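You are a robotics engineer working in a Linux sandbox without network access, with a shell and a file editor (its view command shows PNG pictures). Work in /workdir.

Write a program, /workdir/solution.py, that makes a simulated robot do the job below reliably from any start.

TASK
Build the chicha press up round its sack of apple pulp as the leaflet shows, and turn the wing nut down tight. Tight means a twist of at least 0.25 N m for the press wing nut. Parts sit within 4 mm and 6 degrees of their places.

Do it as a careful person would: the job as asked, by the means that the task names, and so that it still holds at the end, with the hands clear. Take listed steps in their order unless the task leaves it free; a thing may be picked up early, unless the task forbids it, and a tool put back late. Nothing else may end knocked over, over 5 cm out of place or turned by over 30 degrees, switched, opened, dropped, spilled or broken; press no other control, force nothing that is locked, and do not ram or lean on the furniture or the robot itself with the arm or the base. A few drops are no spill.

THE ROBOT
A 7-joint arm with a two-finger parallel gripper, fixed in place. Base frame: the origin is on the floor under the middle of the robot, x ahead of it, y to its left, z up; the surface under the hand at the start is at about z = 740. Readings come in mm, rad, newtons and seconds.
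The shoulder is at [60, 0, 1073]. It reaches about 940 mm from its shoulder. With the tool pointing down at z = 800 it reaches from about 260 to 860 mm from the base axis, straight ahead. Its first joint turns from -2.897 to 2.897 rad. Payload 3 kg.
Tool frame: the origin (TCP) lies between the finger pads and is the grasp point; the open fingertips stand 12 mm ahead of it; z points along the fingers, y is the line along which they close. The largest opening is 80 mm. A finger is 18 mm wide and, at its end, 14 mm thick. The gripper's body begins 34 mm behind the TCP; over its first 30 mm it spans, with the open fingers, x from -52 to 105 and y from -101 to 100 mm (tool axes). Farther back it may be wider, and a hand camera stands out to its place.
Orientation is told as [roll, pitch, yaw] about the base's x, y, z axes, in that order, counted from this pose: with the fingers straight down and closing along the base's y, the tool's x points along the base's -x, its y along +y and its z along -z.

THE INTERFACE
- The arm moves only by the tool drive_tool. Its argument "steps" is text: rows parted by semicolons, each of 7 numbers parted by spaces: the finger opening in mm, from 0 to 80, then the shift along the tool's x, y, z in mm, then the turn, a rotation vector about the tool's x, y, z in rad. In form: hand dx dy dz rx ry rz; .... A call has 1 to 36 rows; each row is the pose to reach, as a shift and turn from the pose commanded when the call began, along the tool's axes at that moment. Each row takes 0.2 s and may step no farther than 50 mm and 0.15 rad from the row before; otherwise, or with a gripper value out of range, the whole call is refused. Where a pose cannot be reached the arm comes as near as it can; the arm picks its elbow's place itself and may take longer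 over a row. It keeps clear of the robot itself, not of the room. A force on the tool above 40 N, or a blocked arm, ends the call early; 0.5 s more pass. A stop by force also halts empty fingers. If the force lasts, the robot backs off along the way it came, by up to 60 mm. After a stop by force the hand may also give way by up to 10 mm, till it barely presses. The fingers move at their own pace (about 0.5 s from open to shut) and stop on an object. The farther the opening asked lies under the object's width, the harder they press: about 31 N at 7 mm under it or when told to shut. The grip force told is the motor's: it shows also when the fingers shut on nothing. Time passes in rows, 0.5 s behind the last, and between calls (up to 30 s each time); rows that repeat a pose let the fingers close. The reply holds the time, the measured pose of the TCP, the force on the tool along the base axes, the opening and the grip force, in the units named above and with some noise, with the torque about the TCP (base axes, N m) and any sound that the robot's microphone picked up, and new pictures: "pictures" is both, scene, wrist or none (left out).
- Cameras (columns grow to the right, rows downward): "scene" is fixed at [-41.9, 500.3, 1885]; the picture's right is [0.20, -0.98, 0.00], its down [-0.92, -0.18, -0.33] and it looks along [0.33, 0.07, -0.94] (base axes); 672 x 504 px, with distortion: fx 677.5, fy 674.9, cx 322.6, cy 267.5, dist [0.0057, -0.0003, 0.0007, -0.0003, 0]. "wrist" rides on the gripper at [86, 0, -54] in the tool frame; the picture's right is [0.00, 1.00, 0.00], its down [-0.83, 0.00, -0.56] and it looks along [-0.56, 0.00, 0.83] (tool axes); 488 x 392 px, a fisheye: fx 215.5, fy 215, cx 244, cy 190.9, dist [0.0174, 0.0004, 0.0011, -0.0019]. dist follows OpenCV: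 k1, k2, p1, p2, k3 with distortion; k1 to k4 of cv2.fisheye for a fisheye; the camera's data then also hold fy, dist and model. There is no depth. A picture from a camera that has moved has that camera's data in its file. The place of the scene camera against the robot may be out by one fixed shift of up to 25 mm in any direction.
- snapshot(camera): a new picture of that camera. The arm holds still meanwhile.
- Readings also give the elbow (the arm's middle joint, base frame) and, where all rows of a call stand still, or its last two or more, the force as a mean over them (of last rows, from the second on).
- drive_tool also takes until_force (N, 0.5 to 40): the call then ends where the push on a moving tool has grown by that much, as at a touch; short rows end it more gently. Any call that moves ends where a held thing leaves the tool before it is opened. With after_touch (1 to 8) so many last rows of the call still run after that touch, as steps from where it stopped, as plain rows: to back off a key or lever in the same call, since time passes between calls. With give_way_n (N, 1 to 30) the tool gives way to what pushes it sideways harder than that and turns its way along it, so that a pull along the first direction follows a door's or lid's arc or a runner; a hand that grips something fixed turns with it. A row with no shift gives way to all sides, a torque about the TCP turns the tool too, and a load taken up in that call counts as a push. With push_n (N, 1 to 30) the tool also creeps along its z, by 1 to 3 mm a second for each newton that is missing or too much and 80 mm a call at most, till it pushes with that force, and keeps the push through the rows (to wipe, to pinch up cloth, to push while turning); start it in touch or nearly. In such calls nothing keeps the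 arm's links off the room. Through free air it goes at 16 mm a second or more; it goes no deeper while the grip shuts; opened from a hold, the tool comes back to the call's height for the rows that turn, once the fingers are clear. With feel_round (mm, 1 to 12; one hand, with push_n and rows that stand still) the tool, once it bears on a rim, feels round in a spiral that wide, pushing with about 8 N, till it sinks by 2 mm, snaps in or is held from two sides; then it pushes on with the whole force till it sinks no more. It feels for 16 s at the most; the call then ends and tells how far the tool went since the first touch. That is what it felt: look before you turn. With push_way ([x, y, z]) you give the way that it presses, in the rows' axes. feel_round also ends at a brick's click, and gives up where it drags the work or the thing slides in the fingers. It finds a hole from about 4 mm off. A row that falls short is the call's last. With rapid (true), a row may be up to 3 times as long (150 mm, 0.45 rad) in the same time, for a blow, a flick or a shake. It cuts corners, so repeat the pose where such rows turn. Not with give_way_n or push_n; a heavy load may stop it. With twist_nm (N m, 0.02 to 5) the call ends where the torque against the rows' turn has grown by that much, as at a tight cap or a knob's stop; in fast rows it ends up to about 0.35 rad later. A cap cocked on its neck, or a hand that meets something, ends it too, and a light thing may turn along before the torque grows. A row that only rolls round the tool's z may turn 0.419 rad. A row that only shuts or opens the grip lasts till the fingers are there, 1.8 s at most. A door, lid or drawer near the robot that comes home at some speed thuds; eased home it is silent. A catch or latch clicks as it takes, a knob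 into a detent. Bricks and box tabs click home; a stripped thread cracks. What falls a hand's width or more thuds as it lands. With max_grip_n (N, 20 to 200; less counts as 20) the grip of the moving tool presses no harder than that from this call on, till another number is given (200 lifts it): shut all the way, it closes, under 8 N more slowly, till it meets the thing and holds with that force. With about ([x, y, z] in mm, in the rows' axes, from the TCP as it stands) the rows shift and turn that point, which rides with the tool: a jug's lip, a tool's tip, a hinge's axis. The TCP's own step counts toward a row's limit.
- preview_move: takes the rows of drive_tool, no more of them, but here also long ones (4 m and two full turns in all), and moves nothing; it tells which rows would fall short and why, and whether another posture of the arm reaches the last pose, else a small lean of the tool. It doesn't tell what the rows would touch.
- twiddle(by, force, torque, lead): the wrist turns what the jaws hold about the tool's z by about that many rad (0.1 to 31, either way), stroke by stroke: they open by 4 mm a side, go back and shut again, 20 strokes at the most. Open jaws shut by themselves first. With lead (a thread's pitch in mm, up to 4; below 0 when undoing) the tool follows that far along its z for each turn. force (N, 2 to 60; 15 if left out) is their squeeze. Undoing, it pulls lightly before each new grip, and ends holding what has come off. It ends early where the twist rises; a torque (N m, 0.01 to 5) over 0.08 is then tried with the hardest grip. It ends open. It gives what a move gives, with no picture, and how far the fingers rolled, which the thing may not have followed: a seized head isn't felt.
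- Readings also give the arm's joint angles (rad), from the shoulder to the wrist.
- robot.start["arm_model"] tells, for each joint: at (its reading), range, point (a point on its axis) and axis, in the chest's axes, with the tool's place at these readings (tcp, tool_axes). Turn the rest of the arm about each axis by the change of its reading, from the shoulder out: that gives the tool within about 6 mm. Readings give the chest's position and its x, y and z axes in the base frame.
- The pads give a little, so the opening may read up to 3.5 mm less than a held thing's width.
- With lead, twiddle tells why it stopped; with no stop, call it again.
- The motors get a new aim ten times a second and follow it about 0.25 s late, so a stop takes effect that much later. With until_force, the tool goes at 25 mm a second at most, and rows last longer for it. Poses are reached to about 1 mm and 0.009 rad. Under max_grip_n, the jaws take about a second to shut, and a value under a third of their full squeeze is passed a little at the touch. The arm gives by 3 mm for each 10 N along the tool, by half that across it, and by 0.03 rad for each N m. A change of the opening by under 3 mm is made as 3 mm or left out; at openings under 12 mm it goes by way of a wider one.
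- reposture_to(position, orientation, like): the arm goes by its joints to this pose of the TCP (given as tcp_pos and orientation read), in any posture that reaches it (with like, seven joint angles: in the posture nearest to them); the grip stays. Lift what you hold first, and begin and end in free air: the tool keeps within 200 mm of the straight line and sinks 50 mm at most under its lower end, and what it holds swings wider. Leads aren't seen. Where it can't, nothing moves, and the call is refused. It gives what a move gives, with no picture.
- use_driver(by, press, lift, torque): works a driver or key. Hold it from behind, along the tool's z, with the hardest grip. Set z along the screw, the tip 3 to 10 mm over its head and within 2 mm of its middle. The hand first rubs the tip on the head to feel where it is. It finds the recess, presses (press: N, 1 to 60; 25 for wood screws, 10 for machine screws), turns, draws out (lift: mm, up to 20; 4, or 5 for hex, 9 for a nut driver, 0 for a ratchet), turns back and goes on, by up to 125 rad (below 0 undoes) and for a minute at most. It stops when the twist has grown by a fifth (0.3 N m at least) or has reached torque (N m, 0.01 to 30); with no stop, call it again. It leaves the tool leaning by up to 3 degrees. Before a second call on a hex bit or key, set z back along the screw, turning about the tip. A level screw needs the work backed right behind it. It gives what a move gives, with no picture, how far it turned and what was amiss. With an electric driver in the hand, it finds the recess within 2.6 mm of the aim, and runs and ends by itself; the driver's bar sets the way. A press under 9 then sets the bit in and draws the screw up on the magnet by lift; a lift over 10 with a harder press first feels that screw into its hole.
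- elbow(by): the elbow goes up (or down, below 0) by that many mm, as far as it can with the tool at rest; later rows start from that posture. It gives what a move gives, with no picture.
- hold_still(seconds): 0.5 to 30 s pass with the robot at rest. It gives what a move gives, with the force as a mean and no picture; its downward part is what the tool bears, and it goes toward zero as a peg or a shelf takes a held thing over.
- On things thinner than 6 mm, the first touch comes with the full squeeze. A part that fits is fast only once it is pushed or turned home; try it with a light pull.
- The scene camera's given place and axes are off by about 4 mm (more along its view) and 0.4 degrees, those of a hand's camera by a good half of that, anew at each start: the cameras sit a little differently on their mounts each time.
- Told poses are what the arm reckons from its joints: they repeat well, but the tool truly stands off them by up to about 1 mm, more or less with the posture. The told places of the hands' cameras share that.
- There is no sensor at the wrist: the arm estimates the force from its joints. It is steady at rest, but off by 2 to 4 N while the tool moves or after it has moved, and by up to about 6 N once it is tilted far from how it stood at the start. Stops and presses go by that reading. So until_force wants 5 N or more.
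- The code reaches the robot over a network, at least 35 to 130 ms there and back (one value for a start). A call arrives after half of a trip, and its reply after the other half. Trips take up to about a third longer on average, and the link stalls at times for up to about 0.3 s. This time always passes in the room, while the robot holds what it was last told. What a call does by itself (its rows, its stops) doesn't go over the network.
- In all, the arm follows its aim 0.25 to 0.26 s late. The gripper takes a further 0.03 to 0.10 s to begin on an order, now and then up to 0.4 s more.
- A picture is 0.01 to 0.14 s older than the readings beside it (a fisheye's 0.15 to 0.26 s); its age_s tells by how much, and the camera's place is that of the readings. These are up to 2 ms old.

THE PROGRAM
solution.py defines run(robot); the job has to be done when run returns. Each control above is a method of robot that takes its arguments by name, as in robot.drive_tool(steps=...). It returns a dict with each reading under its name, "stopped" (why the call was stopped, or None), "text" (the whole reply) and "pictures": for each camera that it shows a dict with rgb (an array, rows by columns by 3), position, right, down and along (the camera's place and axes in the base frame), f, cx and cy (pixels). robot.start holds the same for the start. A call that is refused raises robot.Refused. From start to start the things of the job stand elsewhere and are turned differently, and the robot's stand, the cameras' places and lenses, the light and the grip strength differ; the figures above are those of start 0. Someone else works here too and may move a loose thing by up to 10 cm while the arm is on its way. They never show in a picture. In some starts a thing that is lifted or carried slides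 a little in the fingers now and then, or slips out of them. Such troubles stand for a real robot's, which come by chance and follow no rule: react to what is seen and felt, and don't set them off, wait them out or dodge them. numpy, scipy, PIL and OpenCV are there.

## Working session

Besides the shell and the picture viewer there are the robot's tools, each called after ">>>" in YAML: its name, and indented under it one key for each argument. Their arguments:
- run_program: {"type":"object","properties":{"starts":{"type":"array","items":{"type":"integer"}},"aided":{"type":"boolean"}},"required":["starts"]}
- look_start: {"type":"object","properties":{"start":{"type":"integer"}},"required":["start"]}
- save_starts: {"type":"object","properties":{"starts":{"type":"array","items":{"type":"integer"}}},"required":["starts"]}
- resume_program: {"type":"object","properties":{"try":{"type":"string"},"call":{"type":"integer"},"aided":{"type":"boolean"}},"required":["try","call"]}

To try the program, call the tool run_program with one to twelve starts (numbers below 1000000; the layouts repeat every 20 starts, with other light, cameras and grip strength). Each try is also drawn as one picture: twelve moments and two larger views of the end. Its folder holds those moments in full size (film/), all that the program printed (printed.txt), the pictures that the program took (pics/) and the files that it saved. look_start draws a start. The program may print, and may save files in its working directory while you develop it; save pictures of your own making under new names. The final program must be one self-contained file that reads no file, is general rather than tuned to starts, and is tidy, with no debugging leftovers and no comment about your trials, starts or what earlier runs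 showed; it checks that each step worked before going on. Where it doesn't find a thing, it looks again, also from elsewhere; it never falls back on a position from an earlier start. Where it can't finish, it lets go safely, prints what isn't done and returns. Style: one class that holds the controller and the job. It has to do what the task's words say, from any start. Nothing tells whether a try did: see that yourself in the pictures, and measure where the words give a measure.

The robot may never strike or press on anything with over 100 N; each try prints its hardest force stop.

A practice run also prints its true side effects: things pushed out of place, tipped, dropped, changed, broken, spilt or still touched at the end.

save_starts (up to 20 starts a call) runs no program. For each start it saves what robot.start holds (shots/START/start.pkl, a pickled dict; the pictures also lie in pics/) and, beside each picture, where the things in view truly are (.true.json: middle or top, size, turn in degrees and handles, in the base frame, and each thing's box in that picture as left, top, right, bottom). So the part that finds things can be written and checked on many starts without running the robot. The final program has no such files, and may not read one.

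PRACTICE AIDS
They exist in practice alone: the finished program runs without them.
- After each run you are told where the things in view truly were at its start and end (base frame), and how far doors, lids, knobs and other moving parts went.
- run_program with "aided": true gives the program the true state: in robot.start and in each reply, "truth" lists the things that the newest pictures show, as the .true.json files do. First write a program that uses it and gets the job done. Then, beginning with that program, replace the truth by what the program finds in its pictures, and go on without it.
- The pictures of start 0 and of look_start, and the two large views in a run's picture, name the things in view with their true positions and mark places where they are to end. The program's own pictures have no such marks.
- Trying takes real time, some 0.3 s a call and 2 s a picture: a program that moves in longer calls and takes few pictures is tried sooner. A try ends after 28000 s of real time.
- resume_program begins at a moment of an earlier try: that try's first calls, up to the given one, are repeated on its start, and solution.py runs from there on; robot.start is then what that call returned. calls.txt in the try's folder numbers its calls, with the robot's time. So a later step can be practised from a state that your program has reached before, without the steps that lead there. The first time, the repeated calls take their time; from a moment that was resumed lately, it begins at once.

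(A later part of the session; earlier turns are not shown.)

```bash
cd /workdir && cat src/00_head.py src/10_arm.py
```

```text
"""Builds the chicha press: staves, hoop, half plates, blocks, washer and wing nut.

Parts are found by fitting their shapes to the edges in the hand camera's pictures.
Every grasp and path is checked against those shapes before the arm takes it.
Units are mm, rad and N; a pose is a pair (rotation matrix, position).
"""
import contextlib
import dataclasses
import functools
import itertools
from types import SimpleNamespace as Record

import cv2
import numpy as np
from scipy.spatial import cKDTree
from scipy.spatial.transform import Rotation

X, Y, Z = np.eye(3)
DOWN = np.diag([-1.0, 1.0, -1.0])       # the tool's axes at orientation zero
TABLE = 740.0
TIP = 12.3                              # fingertips ahead of the TCP
UPPER_ARM, FOREARM, WRIST_OFFSET, HAND_LENGTH = 326.6, 392.8, 88.0, 207.0
UPPER_ARM_KINK, FOREARM_KINK = 0.255, 0.212
NEUTRAL, WOOD, BROWN, RED = range(4)    # colour classes

# The ends of the edges that the hand camera sees on a finger, in the tool's axes from the pad's face.
FINGER_EDGES = [((6.7, 9.5, 9.3), (6.8, 0, 9)), ((6.8, 10.1, 8.3), (7.4, 10, -4.8)), ((6, 9.1, -6.4), (-7, 8.2, -7.3)),
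                ((-8, 6.9, -7.7), (-8.2, 0, -7.5)), ((7.2, 15, 7.9), (7.2, 15.2, -5)),
                ((7.4, 16.3, -7), (8.6, 26.1, -23.4)), ((-8.4, 8, -9.3), (-9.9, 13.7, -18.1))]

# The press, from the table up; its x axis points along the spout.
POCKET_RADIUS, POCKET_FLOOR, POCKET_MOUTH = 63.5, 50.0, 71.0
SACK_TOP, SPINDLE_TOP = 126.0, 230.0
STAVE_LENGTH = 115.0
HOOP_SEAT, NOTCH_FLOOR, WASHER_TOP, THREAD_START = 149.0, 149.0, 206.0, 219.5
TWIST = 0.8                             # N m on the nut: what is asked, and a margin for the reading's error

STOCK = dict(leaflet=1, rack=2, stave=10, block=2, plate=2, nut=1, hoop=1, washer=1)
FAR = 5000
LOOKOUT = 310.0                         # a height above the table that clears all things
WORK_AREA = (250, 600)                  # how far the table reaches in front of the press, and beside it
AWKWARD = 14                            # the cost from which a part is better set down and taken anew
SURE = 0.4                              # the rating from which a thing counts as seen
# How far a pose may be off: shifts along x, y, z, then turns about them.
FLAT = np.array([10, 10, 0, 0, 0, 0.2])
FREE = np.array([4, 4, 4, 0.08, 0.08, 0.08])
MOUNT = np.array([2, 2, 4, 0.004, 0.004, 0.004])
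IN_HAND = np.array([1.5, 0.3, 1.5, 0.02, 0.04, 0.02])


class Trouble(Exception):
    """A step did not go as it should."""


@dataclasses.dataclass(eq=False)
class Place:
    """Somewhere to put a part."""
    kind: str
    poses: list                         # any of these will do
    way: list                           # the way in, as (offset outward, rise)
    leeway: float                       # the height from which the part finds its seat alone
    outward: tuple = (1.0, 0.0, 0.0)
    drops: tuple = (0,)                 # heights at which the fingers may let go
    spreads: tuple = (5,)               # how far they may open there
    limit: float = AWKWARD              # the highest cost of a plan that leads here
    tilted: bool = False
    tries: int = 0


def turn(vector):
    return Rotation.from_rotvec(vector).as_matrix()


def turn_vector(matrix):
    return Rotation.from_matrix(matrix).as_rotvec()


def unit(v):
    return v / (np.linalg.norm(v, axis=-1, keepdims=True) + 1e-9)


def heading(v):
    return np.arctan2(v[1], v[0])


def wrap(angle, low=-np.pi):
    return (angle - low) % (2 * np.pi) + low


def compose(a, b):
    return a[0] @ b[0], a[0] @ b[1] + a[1]


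def inverse(a):
    return a[0].T, -a[0].T @ a[1]


def shifted(pose, by):
    return pose[0], pose[1] + by


def solve(rows, offsets, weights, reach, prior, moved):
    """The step that best meets weighted equations, outliers aside, and draws back what has been moved before."""
    step = np.zeros(len(prior))
    for _ in range(4):
        weighted = rows.T * (weights / (1 + ((offsets - rows @ step) * 3 / reach) ** 2))
        step = np.linalg.solve(weighted @ rows + np.diag(prior), weighted @ offsets - prior * moved)
    return step


def camera_pose(picture):
    left, _, right = np.linalg.svd(np.array([picture['right'], picture['down'], picture['along']], float).T)
    return left @ right, np.array(picture['position'], float)


def solid(low, high, radius=np.inf, bore=0.0, axes=np.eye(3), at=(0, 0, 0)):
    """A box, cut down to a cylinder or tube about its own z axis where radii are given."""
    return Record(low=np.array(low, float), high=np.array(high, float), radius=radius, bore=bore,
                  axes=axes, at=np.array(at, float))


def tube(radius, bottom, top, bore=0.0, **placing):
    return solid((-radius - 1, -radius - 1, bottom), (radius + 1, radius + 1, top), radius, bore, **placing)


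def gap_to(s, points):
    """Distance of points from a solid, negative inside it."""
    p = (points - s.at) @ s.axes
    d = np.maximum(s.low - p, p - s.high)
    if np.isfinite(s.radius):
        r = np.hypot(p[..., 0], p[..., 1])
        ring = np.maximum(r - s.radius, s.bore - r if s.bore else -np.inf)
        d = np.stack([np.maximum(ring, d[..., :2].max(-1)), d[..., 2]], -1)
    return np.linalg.norm(np.maximum(d, 0), axis=-1) + np.minimum(d.max(-1), 0)


def ray_to(s, origin, rays):
    """How far rays go till they meet a solid; infinite where they miss it."""
    o, d = (origin - s.at) @ s.axes, rays @ s.axes + 1e-9
    a, b = (s.low - o) / d, (s.high - o) / d
    enter, leave = np.minimum(a, b).max(-1), np.maximum(a, b).min(-1)
    if np.isfinite(s.radius):
        flat = (d[..., :2] ** 2).sum(-1)
        nearest = -(d[..., :2] @ o[:2]) / flat
        miss = o[:2] @ o[:2] - nearest ** 2 * flat
        half = np.sqrt(np.maximum(s.radius ** 2 - miss, 0) / flat)
        enter, leave = np.maximum(enter, nearest - half), np.minimum(leave, nearest + half)
        half = np.sqrt(np.maximum(s.bore ** 2 - miss, 0) / flat)
        enter = np.where(abs(enter - nearest) < half, nearest + half, enter)
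    return np.where((enter < leave) & (enter > 0), enter, np.inf)


def between(a, b, step):
    """The middles of equal pieces of a line, each about a step long."""
    a, b = np.asarray(a, float), np.asarray(b, float)
    n = max(1, int(round(np.linalg.norm(b - a) / step)))
    return a + np.multiply.outer((np.arange(n) + 0.5) / n, b - a)


def line(a, b, face, other, step, smooth=0.0):
    """Edge samples, each as point, tangent, the normals of both faces, and a flag for rounds."""
    tangent = unit(np.subtract(b, a, dtype=float))
    return [np.r_[p, tangent, face, other, smooth] for p in between(a, b, step)]


def turned_rows(rows, axes):
    """Samples whose leading columns are vectors, with those vectors turned."""
    width = rows.shape[1] // 3 * 3
    return np.hstack([(rows[:, :width].reshape(-1, 3) @ axes.T).reshape(-1, width), rows[:, width:]])


def outline(s, step):
    """Edge samples and surface samples (point, normal) of one solid, in its part's frame."""
    edges, skin, ends = [], [], ((s.low, -1), (s.high, 1))
    for i, j, k in ((0, 1, 2), (1, 2, 0), (2, 0, 1)):
        u, v, w = np.eye(3)[[i, j, k]]
        for (first, a), (second, b) in itertools.product(ends, ends):
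            corner = first[j] * v + second[k] * w
            edges += line(corner + s.low[i] * u, corner + s.high[i] * u, a * v, b * w, step)
        for (end, a), p, q in itertools.product(ends, between(s.low[j] * v, s.high[j] * v, 7),
                                                between(s.low[k] * w, s.high[k] * w, 7)):
            skin.append(np.r_[end[i] * u + p + q, a * u])
    for radius, side in ((s.radius, 1), (s.bore, -1)):
        if not 0 < radius < np.inf:
            continue
        count = max(12, int(2 * np.pi * radius / step))
        left, right = turn(np.pi / count * Z), turn(-np.pi / count * Z)
        for out in turn(np.outer(np.arange(count) * 2 * np.pi / count, Z)) @ X:
            for end, a in ends:
                edges.append(np.r_[radius * out + end[2] * Z, np.cross(Z, out), side * out, a * Z, 0])
            foot, top = radius * out + s.low[2] * Z, radius * out + s.high[2] * Z
            skin += [np.r_[p, side * out] for p in between(foot, top, 7)]
            if side > 0 and s.high[2] - s.low[2] > radius:
                edges += line(foot, top, left @ out, right @ out, step, 1.0)
    edges, skin = turned_rows(np.array(edges), s.axes), turned_rows(np.array(skin), s.axes)
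    edges[:, :3] += s.at
    skin[:, :3] += s.at
    return edges[abs(gap_to(s, edges[:, :3])) < 0.05], skin[abs(gap_to(s, skin[:, :3])) < 0.05]


def shape(solids, colour, step, period=np.pi, rests=(np.eye(3),), lines=(), unseen=(), mirror=None):
    """A kind of thing: its solids, its visible edges and surface, and the ways it lies on a table.

    Turned over about the height of its mirror, a thing looks much the same.
    """
    def outside(points):
        return np.min([gap_to(s, points) for s in solids], 0) > 0.1
    edges, skin = (np.vstack(rows) for rows in zip(*(outline(s, step) for s in solids)))
    points, tangents = edges[:, :3], edges[:, 3:6]
    first, second = edges[:, 6:9], edges[:, 9:12]
    edges = edges[outside(points + 0.5 * first - 0.2 * second) & outside(points + 0.5 * second - 0.2 * first)
                  | (edges[:, 12] > 0) & outside(points + 0.3 * (first + second))]
    skin = skin[outside(skin[:, :3] + 0.5 * skin[:, 3:])]
    cloud = np.vstack([edges[edges[:, 12] == 0, :3], skin[:, :3]] + [outline(s, 8)[1][:, :3] for s in unseen])
    edges = np.vstack([edges, *lines])
    shuffle = np.random.default_rng(0).permutation
    extent = np.ptp(cloud, axis=0)
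    return Record(solids=list(solids), bulk=[*solids, *unseen], edges=shuffle(edges), skin=shuffle(skin), cloud=cloud,
                  middle=cloud.min(0) + extent / 2, span=extent.max() / 2, long_axis=extent.argmax(), mirror=mirror,
                  colour=colour, period=period or 1e-3, rests=rests, size=np.linalg.norm(cloud, axis=1).max())


def press_shape():
    rim = POCKET_MOUTH
    pocket = (line((76.4, -22, rim), (76.4, 22, rim), X, Z, 9) + line((71.2, -16, rim), (71.2, 16, rim), -X, Z, 8)
              + line((76.4, -22, POCKET_FLOOR), (76.4, 22, POCKET_FLOOR), X, X, 11)
              + line((60, 17.8, rim), (70, 17.8, rim), -Y, Z, 5) + line((60, -17.8, rim), (70, -17.8, rim), Y, Z, 5))
    lines = [turned_rows(np.array(pocket), turn(k * np.pi / 5 * Z)) for k in range(10)]
    feet = [solid((90, -15, 0), (124, 15, 6), axes=turn(a * Z)) for a in np.radians([60, 180, 300])]
    solids = [tube(105.5, 44.5, 66, bore=101.4), tube(101.5, 44.5, POCKET_FLOOR), tube(51.2, 70, SACK_TOP + 0.7),
              tube(7.6, SACK_TOP, SPINDLE_TOP), solid((104, -12, 44), (135, 12, 52)), *feet]
    unseen = [tube(54.5, 70, SACK_TOP - 6), tube(78, POCKET_FLOOR, rim - 1, bore=73), tube(98, 0, 44)]
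    return shape(solids, RED, 9, 2 * np.pi, lines=lines, unseen=unseen)


def shapes():
    """All kinds of things. An origin lies in the part's foot, or in its middle where it has no top side."""
    along_x, on_x, on_y = turn(np.pi / 2 * Y), turn(np.pi / 2 * X), turn(np.pi / 2 * Y)
    wings = dict(axes=along_x, at=(0, 0, 17))
    plate = [solid((-56, 0.5, 0), (-8.8, 56, 12), 55.5), solid((8.8, 0.5, 0), (56, 56, 12), 55.5),
             solid((-8.8, 9, 0), (8.8, 56, 12), 55.5), solid((-40, 22, 12), (40, 36.4, 23)),
             solid((-9, 22, 23), (9, 36.4, 31)), solid((-40, 22, 23), (-33, 36.4, 31)), solid((33, 22, 23), (40, 36.4, 31))]
    rack = [solid((-130, -29, 0), (130, 29, 8))] + [
        solid((max(x - 20.5, -130), -29, 8), (min(x + 20.5, 130), 29, 24)) for x in range(-135, 136, 54)]
    return dict(
        press=press_shape(),
        leaflet=shape([solid((-1, -210, 0), (0, 210, 297), axes=turn(-np.pi / 6 * Y), at=(0, 0, 6))], None, 14, 2 * np.pi,
                      unseen=[solid((-150, -210, 0), (-5, 210, 4))]),
        rack=shape(rack, WOOD, 14),
        stave=shape([solid((-16, -5.5, -57.5), (16, 5.5, 57.5))], WOOD, 6, rests=(np.eye(3), on_x, on_y)),
        block=shape([solid((-11, -42, -22.5), (11, 42, 22.5))], BROWN, 6, rests=(np.eye(3), on_y, on_x)),
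        plate=shape(plate, WOOD, 5, 2 * np.pi, mirror=6),
        hoop=shape([tube(77.5, 16, 19, bore=59.5), tube(77.5, 0, 16, bore=73)], NEUTRAL, 7, None, mirror=9.5),
        washer=shape([tube(28, -6, 6, bore=9.5)], NEUTRAL, 4, None),
        nut=shape([tube(18, 0, 28, bore=8.3), tube(6.5, -48, -17, **wings), tube(6.5, 17, 48, **wings),
                   tube(8.5, -61, -48, **wings), tube(8.5, 48, 61, **wings)], RED, 4, mirror=15))


def pinches(centre, closing, up, width, half, leans, anchors, backs, flips=(1,), cost=0.0):
    """Grasps across two parallel faces, as tool poses in the part's frame, with the cost of a small hold."""
    across, found = np.cross(closing, up), []
    pad = np.array(list(itertools.product(np.linspace(-8, 8, 17), (0,), np.linspace(-5, 11, 17))))
    for lean, (sideways, high), back, flip in itertools.product(np.radians(leans), anchors, backs, flips):
        along = -np.cos(lean) * up - np.sin(lean) * across
        axes = np.array([np.cross(flip * closing, along), flip * closing, along]).T
        point = sideways * across + high * up - back * along
        touched = pad @ axes.T + point
        area = ((abs(touched @ across) <= half[0]) & (abs(touched @ up) <= half[1])).sum()
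        if area >= 48:
            found.append(Record(pose=(axes, point + centre), width=width, cost=cost + max(0, (150 - area) / 45) ** 2))
    return found


def both_ways(*degrees):
    return (0, *degrees, *(-d for d in degrees))


def grasps():
    """For each kind of part, its grasps and the turns that leave it looking the same.

    Awkward grasps serve only to free a part or to turn it over.
    """
    box = np.array([np.eye(3), *turn(np.pi * np.eye(3))])
    round_ = turn(np.outer(np.arange(24) * np.pi / 12, Z))
    wide, slight, steep = both_ways(15, 30, 45, 60, 75, 90), both_ways(10, 20, 30, 45), both_ways(20, 35, 48, 60)
    centred, awkward = [(0, 0)], functools.partial(pinches, flips=(1, -1), cost=AWKWARD)
    along_stave = [(0, 51.5), (0, 38), (0, 20)]
    stave = (pinches(0, X, Z, 32, (5.5, 57.5), (*wide, 8, -8, 22, -22), along_stave, (0, 7, 9.5, 12, 14.5, 16))
             + pinches(0, Y, Z, 11, (16, 57.5), wide, along_stave, (0, 8, 16), cost=2))
    block = (pinches(0, X, Z, 22, (42, 22.5), wide, [(y, 14) for y in both_ways(15, 30, 36)], (0, 5, 11))
             + pinches(0, Z, X, 45, (42, 11), wide, [(y, 0) for y in both_ways(20, 34)], (5, 12)))
    plate = (pinches(29 * Y + 27 * Z, X, Z, 18, (7, 4), (*slight, 4, -4), centred, (8.3, 8.9, 10, 11.2, 12.2), (1, -1))
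             + pinches(29.2 * Y + 18 * Z, Y, Z, 14, (40, 5), slight, [(x, 0) for x in both_ways(25)], (8, 11), (1, -1))
             + awkward(46 * Y + 6 * Z, Z, Y, 12, (20, 9), steep, centred, (5, 11)))
    for side in (1, -1):
        plate += awkward((32 * side, 11, 6), Z, -Y, 12, (22, 10.5), wide, [(-9 * side, 0), (14 * side, 0)], (4, 12))
        for up in (Z, -Z):
            plate += awkward((18 * side, 27.7, 6), Y, up, 54, (9, 6), steep, centred, (2, 9))
    hoop = (pinches(68.5 * X + 9.5 * Z, X, Z, 18, (9, 9.5), both_ways(15, 30, 40, 45, 50, 55), centred, (4, 6, 8, 10), (1, -1))
            + awkward(75 * X + 8 * Z, X, -Z, 5, (9, 8), steep, centred, (6, 10))
            + awkward(70 * X + 9.5 * Z, Z, X, 19, (12, 7.5), steep, centred, (0, 7)))
    washer = (pinches(0, X, Z, 56, (9, 6), both_ways(10, 20), centred, (8.2, 9.5, 11))
              + pinches(0, X, Z, 56, (9, 6), both_ways(30, 45, 55)[1:], [(0, 2), (0, 3.5), (0, 5)], (9,), cost=2)
              + pinches(0, X, Z, 56, (9, 6), (70, 90), centred, (4, 10), cost=AWKWARD)
              + pinches(19 * X, Z, X, 12, (12, 9), (0,), centred, (0, 8), cost=AWKWARD))
    nut = pinches(14 * Z, Y, Z, 36, (9, 14), (0,), centred, (2, 7))
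    for skew, up in itertools.product(turn(np.outer(np.radians(both_ways(20, 35)), Z)), (Z, -Z)):
        nut += pinches(14 * Z, skew @ Y, up, 36, (9, 14), slight, centred, (6, 14), cost=AWKWARD)
    for roll in turn(np.outer(np.arange(12) * np.pi / 6, X)):
        nut += awkward(36 * X + 17 * Z, roll @ Y, roll @ Z, 13, (11, 6), steep, centred, (5,))
    return dict(stave=(stave, box), block=(block, box), plate=(plate, box[:1]), hoop=(hoop, round_),
                washer=(washer, np.concatenate([round_, round_ @ box[1]])), nut=(nut, box[::3]))


def corners(solids):
    return np.array([corner for s in solids for corner in itertools.product(*zip(s.low, s.high))])


@functools.lru_cache
def hand_solids(opening):
    """The gripper with its camera and flange, in the tool's frame; the fingers come first."""
    solids = []
    for top, end, width, thickness in ((-4, TIP, 9, 14.5), (-18, -4, 10, 21), (-34, -18, 10.5, 27)):
        solids += [solid((-width, opening / 2, top), (width, opening / 2 + thickness, end)),
                   solid((-width, -opening / 2 - thickness, top), (width, -opening / 2, end))]
    return solids + [solid((-18, -101, -72), (18, 101, -34)), solid((-24, -104, -105), (24, 104, -72)),
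                     solid((-52, -16, -100), (-18, 16, -45)), solid((18, -5, -125), (45, 5, -85)),
                     solid((45, -5, -110), (70, 5, -72)), solid((68, -12, -92), (112, 12, -49)),
                     tube(47, -265, -100), solid((0, -90, -160), (60, 0, -103))]


class PressBuilder:
    """The arm's controller, its eyes, and the job."""


    def __init__(self, robot):
        self.robot = robot
        self.shapes, self.grasps = shapes(), grasps()
        self.things, self.seen_on_table, self.places, self.mishaps = [], [], [], []
        self.held = self.press = None
        self.mount, self.white = np.zeros(6), np.zeros(2)
        self.random = np.random.default_rng(0)
        self.note(robot.start)
        self.asked = min(self.opening, 80.0)
        self.lens = compose(inverse(self.tool), camera_pose(robot.start['pictures']['wrist']))
        self.shoulder = np.add(robot.start['chest position'], robot.start['arm_model']['point'][0])
        self.roll_range = robot.start['arm_model']['range'][6]

    # ------------------------------------------------------------------ moving

    def note(self, reply):
        """Takes in a reply's readings and tells whether the call was stopped."""
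        self.set_tool((Rotation.from_euler('xyz', reply['orientation']).as_matrix() @ DOWN, np.array(reply['tcp_pos'], float)))
        self.opening, self.joints, self.reply = reply['grip_width'], np.array(reply['joint angles']), reply
        return bool(reply['stopped'])

    def set_tool(self, pose):
        self.tool = pose
        if self.held:
            self.held.part.pose = compose(pose, self.held.pose)

    def send(self, rows, **limits):
        steps = ';'.join(' '.join(f'{v:.4f}' for v in (self.asked, *row)) for row in rows)
        return self.note(self.robot.drive_tool(steps=steps, **limits))

    def drive(self, poses, pace=45.0, **limits):
        """Takes the tool through poses at a pace in mm per row; tells whether it was stopped."""
        path, last = [], self.tool
        for pose in poses:
            shift, spin = pose[1] - last[1], turn_vector(pose[0] @ last[0].T)
            count = max(1, int(np.ceil(max(np.linalg.norm(shift) / pace, np.linalg.norm(spin) / 0.125))))
            path += [(turn(spin * k / count) @ last[0], last[1] + shift * k / count) for k in range(1, count + 1)]
            last = pose
        while path:
            local = [compose(inverse(self.tool), pose) for pose in path[:36]]
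            rows = list(itertools.takewhile(lambda row: np.linalg.norm(row[3:]) < 1.8,
                                            (np.r_[shift, turn_vector(axes)] for axes, shift in local)))
            if np.linalg.norm(rows[0][:3]) > 50 or np.linalg.norm(rows[0][3:]) > 0.15:
                raise Trouble('the arm does not follow its path')
            if self.send(rows, **limits):
                return True
            path = path[len(rows):]
        return False

    def settle(self, pose, tolerance=0.6):
        """Corrects the tool's pose till the foot of the held part, or the TCP, is where it should be."""
        point = np.zeros(3)
        if self.held:
            cloud = self.held.part.shape.cloud @ self.held.pose[0].T + self.held.pose[1]
            heights = cloud @ pose[0][2]
            point = cloud[heights < heights.min() + 3].mean(0)
        for _ in range(2):
            error = (self.tool[0] - pose[0]) @ point + self.tool[1] - pose[1]
            if np.linalg.norm(error * (1, 1, 0.5)) < tolerance:
                break
            self.drive([pose, pose], 10)

    def set_opening(self, width):
        self.asked = float(np.clip(width, 0, 80))
        self.send([np.zeros(6)] * 2)

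    def look(self):
        """A new view from the hand camera."""
        picture = self.robot.snapshot(camera='wrist')['pictures']['wrist']
        self.set_tool(compose(camera_pose(picture), inverse(self.lens)))
        return self.make_view(picture, self.tool)

    def posture(self, axes, points):
        """How the arm stands, with its elbow well up, for one tool pose or many, and how much that strains it."""
        def dot(a, b):
            return (a * b).sum(-1)

        def mix(a, b, angle):
            return np.cos(angle)[..., None] * a + np.sin(angle)[..., None] * b

        along = axes[..., None, :, 2]
        foot = points[..., None, :] - HAND_LENGTH * along - self.shoulder
        level = unit(np.cross(Z, foot))
        ahead = unit(np.cross(along, level))
        link = mix(ahead, np.cross(along, ahead), np.linspace(-1.5, 1.5, 21))
        side, wrist = np.cross(link, along), foot - WRIST_OFFSET * link
        reach, straight, level = np.linalg.norm(wrist, axis=-1), unit(wrist), unit(np.cross(Z, wrist))
        up = np.cross(straight, level)
        dip = np.arccos(np.clip((reach ** 2 + FOREARM ** 2 - UPPER_ARM ** 2) / (2 * reach * FOREARM), -1, 1))
        sine = dot(straight, side) / np.tan(dip + FOREARM_KINK) / np.hypot(dot(up, side), dot(level, side))
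        swivel = np.arcsin(np.clip(sine, -1, 1)) - np.arctan2(dot(up, side), dot(level, side))
        up = mix(up, level, swivel)
        fore, hinge = mix(straight, -up, dip + FOREARM_KINK), np.cross(up, straight)
        bend = np.arctan2(dot(fore, link), dot(fore, along))
        twist = np.arctan2(dot(np.cross(hinge, side), fore), dot(hinge, side))
        middle = np.mean(self.roll_range)
        roll = wrap(np.arctan2(dot(axes[..., None, :, 0], side), -dot(axes[..., None, :, 0], link)), middle - np.pi)
        excess = np.maximum([(reach - 685) / 10, (240 - reach) / 10, (-0.3 - bend) / 0.1, (abs(twist) - 1.0) / 0.3,
                             (abs(swivel) - 0.15) / 0.3, (abs(sine) > 1) * 9.0], 0)
        strain = np.where(excess.max(0) > 2.2, np.inf, (excess ** 2).sum(0))
        elbow = wrist - FOREARM * mix(straight, -up, dip)
        lift = np.arctan2(dot(elbow, np.cross(level, Z)), elbow[..., 2]) - UPPER_ARM_KINK
        joints = [np.arctan2(wrist[..., 1], wrist[..., 0]), lift, 0 * lift, np.arccos(fore[..., 2]) - lift, twist, bend, roll]
        strain_at_roll = np.maximum((abs(roll - middle) - np.ptp(self.roll_range) / 2 + 0.3) / 0.25, 0) ** 2
        table = np.concatenate([np.stack([strain + strain_at_roll, reach, *joints], -1), wrist + self.shoulder, side, fore], -1)
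        best = ((excess[2:] ** 2).sum(0) + swivel ** 2 + 0.05 * twist ** 2).argmin(-1)
        table = np.take_along_axis(table, best[..., None, None], -2)[..., 0, :]
        wrist, side, fore = np.split(table[..., 9:], 3, -1)
        balls = np.stack([wrist, wrist + 75 * side, wrist + 65 * side - 90 * fore, wrist - 130 * fore, wrist - 230 * fore], -2)
        return Record(strain=table[..., 0], reach=table[..., 1], joints=table[..., 2:9], balls=balls)

    def to_polar(self, pose, roll=None):
        """A tool pose as azimuth, radius and height round the shoulder, lean (two numbers) and spin."""
        offset = pose[1] - self.shoulder
        axes = turn(-heading(offset) * Z) @ pose[0]
        lean = unit(np.cross(-Z, axes[:, 2])) * np.arccos(np.clip(-axes[2, 2], -1, 1))
        roll = self.posture(*pose).joints[6] if roll is None else roll
        spin = wrap(heading(-turn(-lean) @ axes[:, 0]), -roll - np.pi)
        return np.array([heading(offset), np.hypot(*offset[:2]), pose[1][2], lean[0], lean[1], spin])

    def from_polar(self, polar):
        azimuth, radius, height, forward, sideways, spin = polar
        facing = turn(azimuth * Z)
        return (facing @ turn([forward, sideways, 0]) @ turn(spin * Z) @ DOWN,
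                self.shoulder * [1, 1, 0] + facing @ (radius, 0, height))

    def cloud(self, without=()):
        """Points on all the things that stand about."""
        skipped = [*without, self.held and self.held.part]
        return np.vstack([np.full((1, 3), 1e4)] + [t.shape.cloud @ t.pose[0].T + t.pose[1] for t in self.things
                                                   if not any(t is other for other in skipped)])

    def room(self, pose, opening, cloud):
        """The gaps that the fingers, and the rest of the hand and arm, keep from a cloud and from the table."""
        local = (cloud - pose[1]) @ pose[0]
        balls = self.posture(*pose).balls
        tall = cloud[cloud[:, 2] > balls[:, 2].min() - 90]
        arm = np.linalg.norm(tall[:, None] - balls, axis=2).min(initial=balls[:, 2].min() - TABLE) - 68
        solids, gaps = hand_solids(round(opening)), []
        for group in (solids[:6], solids[6:]):
            low, high = np.min([s.low for s in group], 0), np.max([s.high for s in group], 0)
            near = local[((local > low - 25) & (local < high + 25)).all(1)]
            lowest = min(np.minimum(pose[0][2] * s.low, pose[0][2] * s.high).sum() for s in group)
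            gaps.append(min([gap_to(s, near).min(initial=25) for s in group] + [pose[1][2] + lowest - TABLE + 2.5]))
        return gaps[0], min(gaps[1], arm)

    def free_gap(self, pose, cloud):
        """The gap that the hand and what it holds keep from everything else."""
        gap = min(self.room(pose, self.opening, cloud))
        if self.held:
            form, (axes, origin) = self.held.part.shape, compose(pose, self.held.pose)
            gap = min(gap, (form.cloud @ axes[2]).min() + origin[2] - TABLE, self.clearance(form, (axes, origin), cloud))
        return gap

    @staticmethod
    def clearance(form, pose, cloud):
        """The gap between a cloud and a shape in some pose, negative where they overlap."""
        near = (cloud[np.linalg.norm(cloud - pose[1], axis=1) < form.size + 25] - pose[1]) @ pose[0]
        return min(gap_to(s, near).min(initial=25) for s in form.bulk)

    def within_reach(self, polar, least=222, most=708):
        """A polar pose as a plain one, moved in or out till the wrist is so far from the shoulder."""
        for _ in range(3):
            reach = self.posture(*self.from_polar(polar)).reach
            if least <= reach <= most:
                break
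            polar = polar + np.eye(6)[1] * (np.clip(reach, least, most) - reach)
        return self.from_polar(polar)

    @staticmethod
    def sweep(first, last):
        """Polar poses in even steps from one to another."""
        change = last - first
        length = np.linalg.norm(change[:3] * [max(first[1], last[1]), 1, 1])
        count = np.ceil(max(length / 40, (abs(change[0] + change[5]) + np.linalg.norm(change[3:5])) / 0.115, 1))
        return np.linspace(first, last, int(count) + 1)

    def route(self, goal):
        """A path to a pose that goes up, across and down with room to spare. A held part is turned first and kept low."""
        first, last = self.to_polar(self.tool, self.joints[6]), self.to_polar(goal)
        cloud, ends = self.cloud(), np.array([first, last])
        ends[:, 2] = ends[:, 2].min() if self.held else ends[:, 2].max()
        across = self.sweep(*ends)
        if self.held:
            early = 1 - len(self.sweep(*(ends * [1, 1, 1, 1, 1, 0]))) / len(across)
            turned = np.r_[ends[0, :5], ends[0, 5] + max(early, 0) * (ends[1, 5] - ends[0, 5])]
            across = np.vstack([self.sweep(ends[0], turned)[:-1], self.sweep(turned, ends[1])])
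        spare = 20 if len(across) > 3 else min(20, self.free_gap(self.tool, cloud) - 1, self.free_gap(goal, cloud) - 1)
        for polar in across[1:-1]:
            while polar[2] < TABLE + 450 and self.free_gap(self.within_reach(polar), cloud) <= spare:
                polar[2] += 25
        across[[0, -1], 2] = first[2], last[2]
        steps = np.arange(len(across))
        slope = 45 * bool(self.held) * np.maximum(abs(steps - steps[:, None]) - 1, 0)
        across[:, 2] = (across[:, 2] - slope).max(1)
        path = [*self.sweep(first, across[0])[1:], *across[1:], *self.sweep(across[-1], last)[:-1]]
        return [self.within_reach(polar) for polar in path] + [goal, goal]

    def travel(self, goal, opening=None):
        """Goes through free air to a pose."""
        self.asked = self.asked if opening is None else opening
        stopped = self.drive(self.route(goal))
        if stopped or np.linalg.norm(self.tool[1] - goal[1]) > 8 or np.linalg.norm(turn_vector(self.tool[0] @ goal[0].T)) > 0.08:
            raise Trouble(f'the arm did not get to its goal ({self.reply["stopped"]})')
```

```bash
cd /workdir && cat src/50_job.py
```

```text
    # ------------------------------------------------------------------ handling parts

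    def track(self, part, views):
        """Refits a part that is about to be taken."""
        before = part.pose
        self.fit(part, views, FLAT if self.lies_flat(part) else FREE / 2, (5, 3, 2, 1.5))
        if self.rating(part, views[-1:]) < 0.3 or np.linalg.norm(part.pose[1] - before[1]) > 6:
            self.forget(part)
            raise Trouble(f'the {part.kind} is not where it was')

    def pick(self, plan):
        part, grip, views = plan.part, compose(inverse(plan.start.part), plan.start.tool), []
        part.pose = plan.start.part
        self.travel(self.above(plan.start.tool, 80), plan.start.opening)
        for rise in (28, 0):
            views.append(self.look())
            self.track(part, views)
            goal = self.above(compose(part.pose, grip), rise)
            touched = self.drive([goal, goal], 5, until_force=7)
            if touched and (rise or np.linalg.norm(self.tool[1] - goal[1]) > 2.5):
                raise Trouble(f'the fingers met something on their way to the {part.kind}')
        if not touched:
            self.settle(goal)
        self.grip(part, inverse(plan.grasp.pose), plan.grasp.width)
        self.carry([self.above(goal, 28), self.above(goal, 50)], 14)
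        self.check_hold()

    def grip(self, part, pose, width):
        """Shuts the fingers on a part that has this pose in the tool's frame."""
        before = self.asked
        self.set_opening(0)
        if not -5 < self.opening - width < 4:
            self.set_opening(before)
            raise Trouble(f'the fingers did not close on the {part.kind}')
        self.held = Record(part=part, pose=pose, width=width)

    def let_go(self, opening, rise=50):
        self.held = None
        self.set_opening(opening)
        self.drive([self.above(self.tool, 28), self.above(self.tool, rise)], 14)

    def carry(self, poses, pace, **limits):
        if self.drive(poses, pace, **limits):
            raise Trouble(f'the {self.held.part.kind} did not get through ({self.reply["stopped"]})')

    def still_holds(self):
        return self.opening > self.held.width - 6

    def check_hold(self):
        """Finds how the held part sits in the fingers."""
        if not self.still_holds():
            raise Trouble(f'the {self.held.part.kind} slipped out of the fingers')
        part, views = self.held.part, [self.look()]
        starts, tries = [part.pose, part.pose, *self.swung_poses(part, views)], []
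        for k, pose in enumerate(starts):
            part.pose = pose
            self.fit(part, views, IN_HAND, (14, 10, 7, 5, 3, 2, 1.5) if k == 1 else (4, 3, 2, 1.5), self.tool)
            tries.append((self.match(part, views).edges - 0.03 * min(k, 2), -k, part.pose))
        edges, _, part.pose = max(tries)
        if edges < 0.4:
            self.hunt(part, views, IN_HAND * (2, 1, 2, 1, 3, 1), self.tool)
        self.held.pose = compose(inverse(self.tool), part.pose)

    def swung_poses(self, part, views):
        """The likeliest poses of a held part that has slid down and swung round between the pads."""
        (_, closing, along), pads = self.tool[0].T, self.tool[1] + 6 * self.tool[0][:, 2]
        down = unit(closing[2] * closing - Z + 0.01 * along)
        poses = [compose((turn(angle * closing), pads), shifted(part.pose, slide * down - pads))
                 for angle in np.linspace(-1.3, 1.3, 53) for slide in (0, 3, 6, 9)]
        scores = self.rate_poses(part.kind, *map(np.array, zip(*poses)), views, 150)
        return [poses[k] for k in np.argsort(-scores)[:4]]

    def tool_for(self, place, end, offset, rise, aside=0):
        """The tool's pose that has the held part so far out from its place, and so far above it."""
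        return compose(shifted(end.part, offset * np.array(place.outward) + rise * Z + aside), inverse(self.held.pose))

    def insert(self, place, end):
        """Brings the held part down into a place, feeling round for the way in where it sticks."""
        part = self.held.part
        self.travel(self.tool_for(place, end, *place.way[0]))
        self.check_hold()
        if len(place.way) > 1:
            self.carry([self.tool_for(place, end, *step) for step in place.way + place.way[-1:]], 5, until_force=8)
            self.check_hold()
        offset, start = place.way[-1]
        for aside in [0, *(turn(k * 2.4 * Z) @ place.outward * (1.2 + 0.25 * k) for k in range(8))]:
            self.settle(self.tool_for(place, end, offset, start, aside))
            self.drive([self.tool_for(place, end, offset, end.drop or -4, aside)] * 2, 2.5, until_force=7)
            rise = part.pose[1][2] - end.part[1][2]
            if rise < place.leeway:
                return
            start = rise + 3
            self.carry([shifted(self.tool, 3 * Z)], 5)
            self.check_hold()
        raise Trouble(f'the {part.kind} sticks {rise:.0f} mm above its place')

    def put(self, place):
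        """Puts the held part in a place; tells whether its hold allowed that."""
        end = self.stance_with_held(place)
        if end is None:
            return False
        part = self.held.part
        self.insert(place, end)
        if place is self.places[-1]:
            self.turn_nut()
        else:
            part.pose = end.part
        self.let_go(end.opening)
        if place.tilted:
            self.find_again(part)
        return True

    def find_again(self, part, shift=0):
        """Takes the hand off a part that has been set moving, and sees how it has come to rest."""
        self.back_off()
        self.forget(part)
        self.inspect(self.middle(part) + shift, 150)

    def set_aside(self, place):
        """Sets the held part down in the open."""
        part = self.held.part
        if not any(map(self.put, itertools.chain(self.parkings(part, place), self.tippings(part)))):
            raise Trouble(f'there is no way to set the {part.kind} down')

    def shove(self, plan):
        """Pushes a part that the fingers can't get round out into the open."""
        self.travel(self.above(plan.start, 80), 0)
        self.track(plan.part, [self.look()])
        if self.drive([self.above(plan.start, 28), plan.start], 5, until_force=7):
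            raise Trouble(f'the fingers met something beside the {plan.part.kind}')
        if self.drive([plan.end], 5, until_force=10):
            self.mishaps.append(plan.start)
        self.drive([shifted(self.tool, -6 * unit(plan.shift))], 5)
        self.find_again(plan.part, plan.shift)

    def back_off(self):
        self.drive([self.above(self.tool, 28), self.above(self.tool, np.clip(TABLE + LOOKOUT - self.tool[1][2], 28, 110))], 14)

    # ------------------------------------------------------------------ checking seats

    def seat_of(self, part, place):
        """The pose in which a part would sit in a place, turned most like it is now."""
        axes, origin = place.poses[0]
        options = axes @ self.grasps[part.kind][1]
        axes = options[(options * part.pose[0]).sum((1, 2)).argmax()]
        if part.kind in ('hoop', 'washer', 'nut'):
            axes = turn((heading(part.pose[0][:, 0]) - heading(axes[:, 0])) * Z) @ axes
        return axes, origin

    def misfit(self, part, place):
        """How far a part is from its seat in a place, as a share of the 4 mm and 6 degrees that are allowed."""
        axes, origin = self.seat_of(part, place)
        return max(np.linalg.norm(self.middle(part) - axes @ part.shape.middle - origin) / 4,
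                   np.linalg.norm(turn_vector(part.pose[0] @ axes.T)) / np.radians(6))

    def shows_well(self, part, views):
        return self.match(part, views).amount > 0.15 * len(part.shape.edges)

    def seems_seated(self, part, views, tolerance):
        seat = part.pose
        self.fit(part, views, FREE / 2, (5, 3, 2, 1.5))
        seated = self.match(part, views).edges > 0.33 and self.misfit(part, part.place) < tolerance
        part.pose = seat
        return seated

    def press_views(self):
        return self.circle(self.press.pose[1] + SACK_TOP * Z, 4, 255)

    def examine(self, part, place, views):
        """Settles by close views whether a part sits in a place, lies askew about it, or is not there at all."""
        self.forget(part)
        part.pose, part.place = self.seat_of(part, place), None
        part.score = self.hunt(part, views, FREE)
        if part.score > 0.33 and not self.overlaps(part) and self.shows_through(part, views) < part.score - 0.12:
            self.things.append(part)
            if self.misfit(part, place) < 0.8:
                part.pose, part.place = self.seat_of(part, place), place

    def check_seats(self, newest):
        """Makes sure that the newest part, and those of its kind before it, sit where they were put."""
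        views = [self.look()]
        doubted = [part for part in self.things if part.place and part.kind == newest.kind
                   and (part is newest or self.shows_well(part, views)) and not self.seems_seated(part, views, 0.65)]
        views = self.press_views() if doubted else views
        for part in doubted:
            self.examine(part, part.place, views)
        if not all(part.place for part in doubted):
            raise Trouble(f'a {newest.kind} does not sit in its place')

    def check_press(self):
        """Tells of the parts between staves and nut that can be seen to be out of their places."""
        views = self.press_views()
        for part in self.things:
            if part.place in self.places[10:-1] and self.shows_well(part, views) and not self.seems_seated(part, views, 1):
                print(f'Not sure: a {part.kind} seems to have left its place.')

    # ------------------------------------------------------------------ the wing nut

    def spin_round(self, angle, step, **limits):
        """Turns the tool clockwise round the spindle, so far in each row; tells whether it was stopped."""
        axes, arm = self.tool[0], (self.tool[1] - self.press.pose[1]) * (1, 1, 0)
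        angles = np.linspace(0, angle, int(np.ceil(abs(angle) / step)) + 1)[1:37]
        return self.send([np.r_[(turn(-a * Z) @ arm - arm) @ axes, -a * axes[2]] for a in angles], **limits)

    def turn_nut(self):
        """Turns the held nut, with a light push, as far as the wrist goes; tells whether it met resistance."""
        return self.spin_round(max(self.roll_range[1] - 1.05 - self.joints[6], 0.5), 0.12, push_n=6, twist_nm=0.3)

    def find_wings(self, nut):
        """Finds how the nut is turned and how high it sits; tells by how much that turn is not the expected one."""
        views, expected = [self.look()], heading(nut.pose[0][:, 0])
        origin = np.r_[self.press.pose[1][:2], nut.pose[1][2]]
        tries = []
        for angle in expected + np.linspace(-np.pi / 2, np.pi / 2, 49):
            nut.pose = turn(angle * Z), origin
            tries.append((self.rating(nut, views), angle))
        nut.pose = turn(max(tries)[1] * Z), origin
        self.fit(nut, views, np.array([0, 0, 2, 0, 0, 0.2]))
        if self.match(nut, views).edges < 0.3:
            raise Trouble('the wing nut does not show on the spindle')
        return abs(wrap(heading(nut.pose[0][:, 0]) - expected))

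    def straddle(self, nut, opening, lead):
        """Lowers the fingers on both sides of the hub, turned so far toward the wings, with the wrist wound back."""
        azimuth = heading(nut.pose[1] - self.shoulder)
        pose = turn((azimuth + (heading(nut.pose[0][:, 0]) - lead - azimuth) % np.pi) * Z) @ DOWN, nut.pose[1] + 18 * Z
        self.travel(shifted(pose, 30 * Z), opening)
        if self.drive([pose, pose], 6, until_force=7):
            raise Trouble('the fingers met the wings of the nut')
        self.settle(pose)

    def run_down(self, nut):
        """Gives the nut a stroke by its hub, which slips in the fingers before it can be overdone."""
        self.straddle(nut, 50, 0)
        self.grip(nut, compose(inverse(self.tool), nut.pose), 36)
        resisted = self.turn_nut()
        self.let_go(50, 36)
        return resisted

    def push_wings(self, nut):
        """Pushes the wings round with open fingers, in small steps; tells whether the nut took the full twist."""
        self.straddle(nut, 70, 0.95)
        idle, twists = self.reply['wrist_torque'][2], [0.0, 0.0]
        while min(twists[-2:]) < TWIST and len(twists) < 40 and self.joints[6] < self.roll_range[1] - 0.5:
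            self.spin_round(0.04, 0.02)
            twists.append(self.reply['wrist_torque'][2] - idle)
        self.spin_round(-0.15, 0.04)
        self.let_go(70, 36)
        return min(twists[-2:]) >= TWIST

    def tighten(self, nut):
        """Runs the nut down onto the washer and turns it tight."""
        resisted = False
        for _ in range(40):
            try:
                resisted = self.find_wings(nut) > 0.3 or resisted
                if not resisted or nut.pose[1][2] > TABLE + WASHER_TOP + 7:
                    resisted = self.run_down(nut)
                elif self.push_wings(nut):
                    return
                else:
                    resisted = False
            except Trouble as trouble:
                print(f'Trying again: {trouble}.')
                self.let_go(max(self.asked, 50))
                self.travel(self.vantage(nut.pose[1], self.random.uniform(-1, 2.5), 270))
        raise Trouble('the wing nut does not get tight')

    # ------------------------------------------------------------------ the job

    def open_places(self):
        return [place for place in self.places if not any(thing.place is place for thing in self.things)]

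    def candidates(self, place):
        """The parts to move next: those in the way on the press, else those of the place's kind."""
        def rank(part):
            return not self.stands(part), self.from_press(self.middle(part))
        if self.missing(place.kind):
            self.take_stock(self.tour(self.random.uniform(-1.5, 1.5)))
        parts = sorted(self.loose_parts(place.kind), key=rank)
        strays = [part for part in self.loose_parts() if (self.from_press(self.points_on(part)) < 78).any()]
        return strays or [part for part in parts if not self.lying_on(part)] or [
            other for part in parts for other in self.lying_on(part)]

    def neighbours(self, parts):
        """The other loose parts near these, the nearest first."""
        def distance(other):
            return min(np.linalg.norm(self.middle(other) - self.middle(part)) for part in parts)
        return sorted((other for other in self.loose_parts() if 0 < distance(other) < 170), key=distance)

    def attempt(self, place):
        """Brings a part to a place, or at least to where it is easier to take."""
        self.rest_arm()
        parts = self.candidates(place)
        if not parts:
            raise Trouble(f'no {place.kind} is to be found')
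        plan = next(self.moves(parts, place), None)
        if plan is None:
            shove = next(filter(None, (self.plan_shove(part, place) for part in parts)), None)
            if shove:
                return self.shove(shove)
            plan = next(self.moves(self.neighbours(parts), place), None)
        if plan is None:
            raise Trouble(f'the {parts[0].kind} can be neither taken nor pushed free')
        self.pick(plan)
        if not self.put(plan.place):
            self.set_aside(place)
        elif plan.place is place:
            plan.part.place = place
            self.check_seats(plan.part)

    def recover(self, place):
        """After a mishap, gets the hand free and empty, and takes stock again."""
        point = np.r_[self.tool[1][:2], TABLE + 30]
        self.mishaps.append(self.tool)
        if self.held and not self.still_holds():
            self.forget(self.held.part)
            self.held = None
        self.back_off()
        if self.held:
            self.set_aside(place)
        if self.from_press(point) < 150:
            self.examine(self.thing(place.kind, place.poses[0]), place, self.press_views())
        self.rest_arm()
        self.inspect(point, 220)

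    def rest_arm(self):
        """Brings the elbow back up, high above the table, where it has drifted aside."""
        joints = self.posture(*self.tool).joints
        if abs((self.reply['elbow'] - self.shoulder) @ turn(joints[0] * Z) @ Y) < 60:
            return
        self.travel(self.vantage(self.tool[1], np.clip(self.to_polar(self.tool, self.joints[6])[5], -1.5, 3)))
        with contextlib.suppress(self.robot.Refused):
            self.note(self.robot.reposture_to(position=self.reply['tcp_pos'], orientation=self.reply['orientation'],
                                              like=self.posture(*self.tool).joints.tolist()))

    def assemble(self):
        """Fills the places in their order, whatever comes in between."""
        upset = False
        while self.open_places():
            place = self.open_places()[0]
            if place.tries == 20:
                raise Trouble(f'a {place.kind} could not be put in its place')
            place.limit = AWKWARD + (0 if place.kind == 'nut' else 2 * place.tries)
            place.tries += 1
            try:
                (self.recover if upset else self.attempt)(place)
                upset = False
            except (Trouble, self.robot.Refused) as trouble:
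                print(f'Trying again: {trouble}.')
                upset = True

    def withdraw(self):
        """Sets down what is still held, and takes the hand clear."""
        if self.held and self.still_holds():
            with contextlib.suppress(Trouble):
                self.back_off()
                self.set_aside(self.open_places()[0])
        if self.held:
            self.drive([shifted(self.tool, (TABLE - self.tool[1][2]) * Z)], 5, until_force=7)
            self.let_go(self.opening + 10)
        if self.tool[1][2] < TABLE + LOOKOUT - 5:
            self.back_off()

    def build(self):
        try:
            views = self.locate_press() + self.tour(0.5)
            self.calibrate(views)
            self.take_stock(views)
            self.places = self.lay_out()
            self.assemble()
            self.tighten(next(thing for thing in self.things if thing.place is self.places[-1]))
        except (Trouble, self.robot.Refused) as trouble:
            left = ', '.join(place.kind for place in self.open_places()) if self.places else 'all'
            print(f'Giving up: {trouble}.\nNot done: the wing nut is not tight. Parts not in place: {left or "none"}.')
        else:
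            print('The press is built and its wing nut is tight.')
            with contextlib.suppress(Trouble):
                self.check_press()
        self.withdraw()


def run(robot):
    PressBuilder(robot).build()
```

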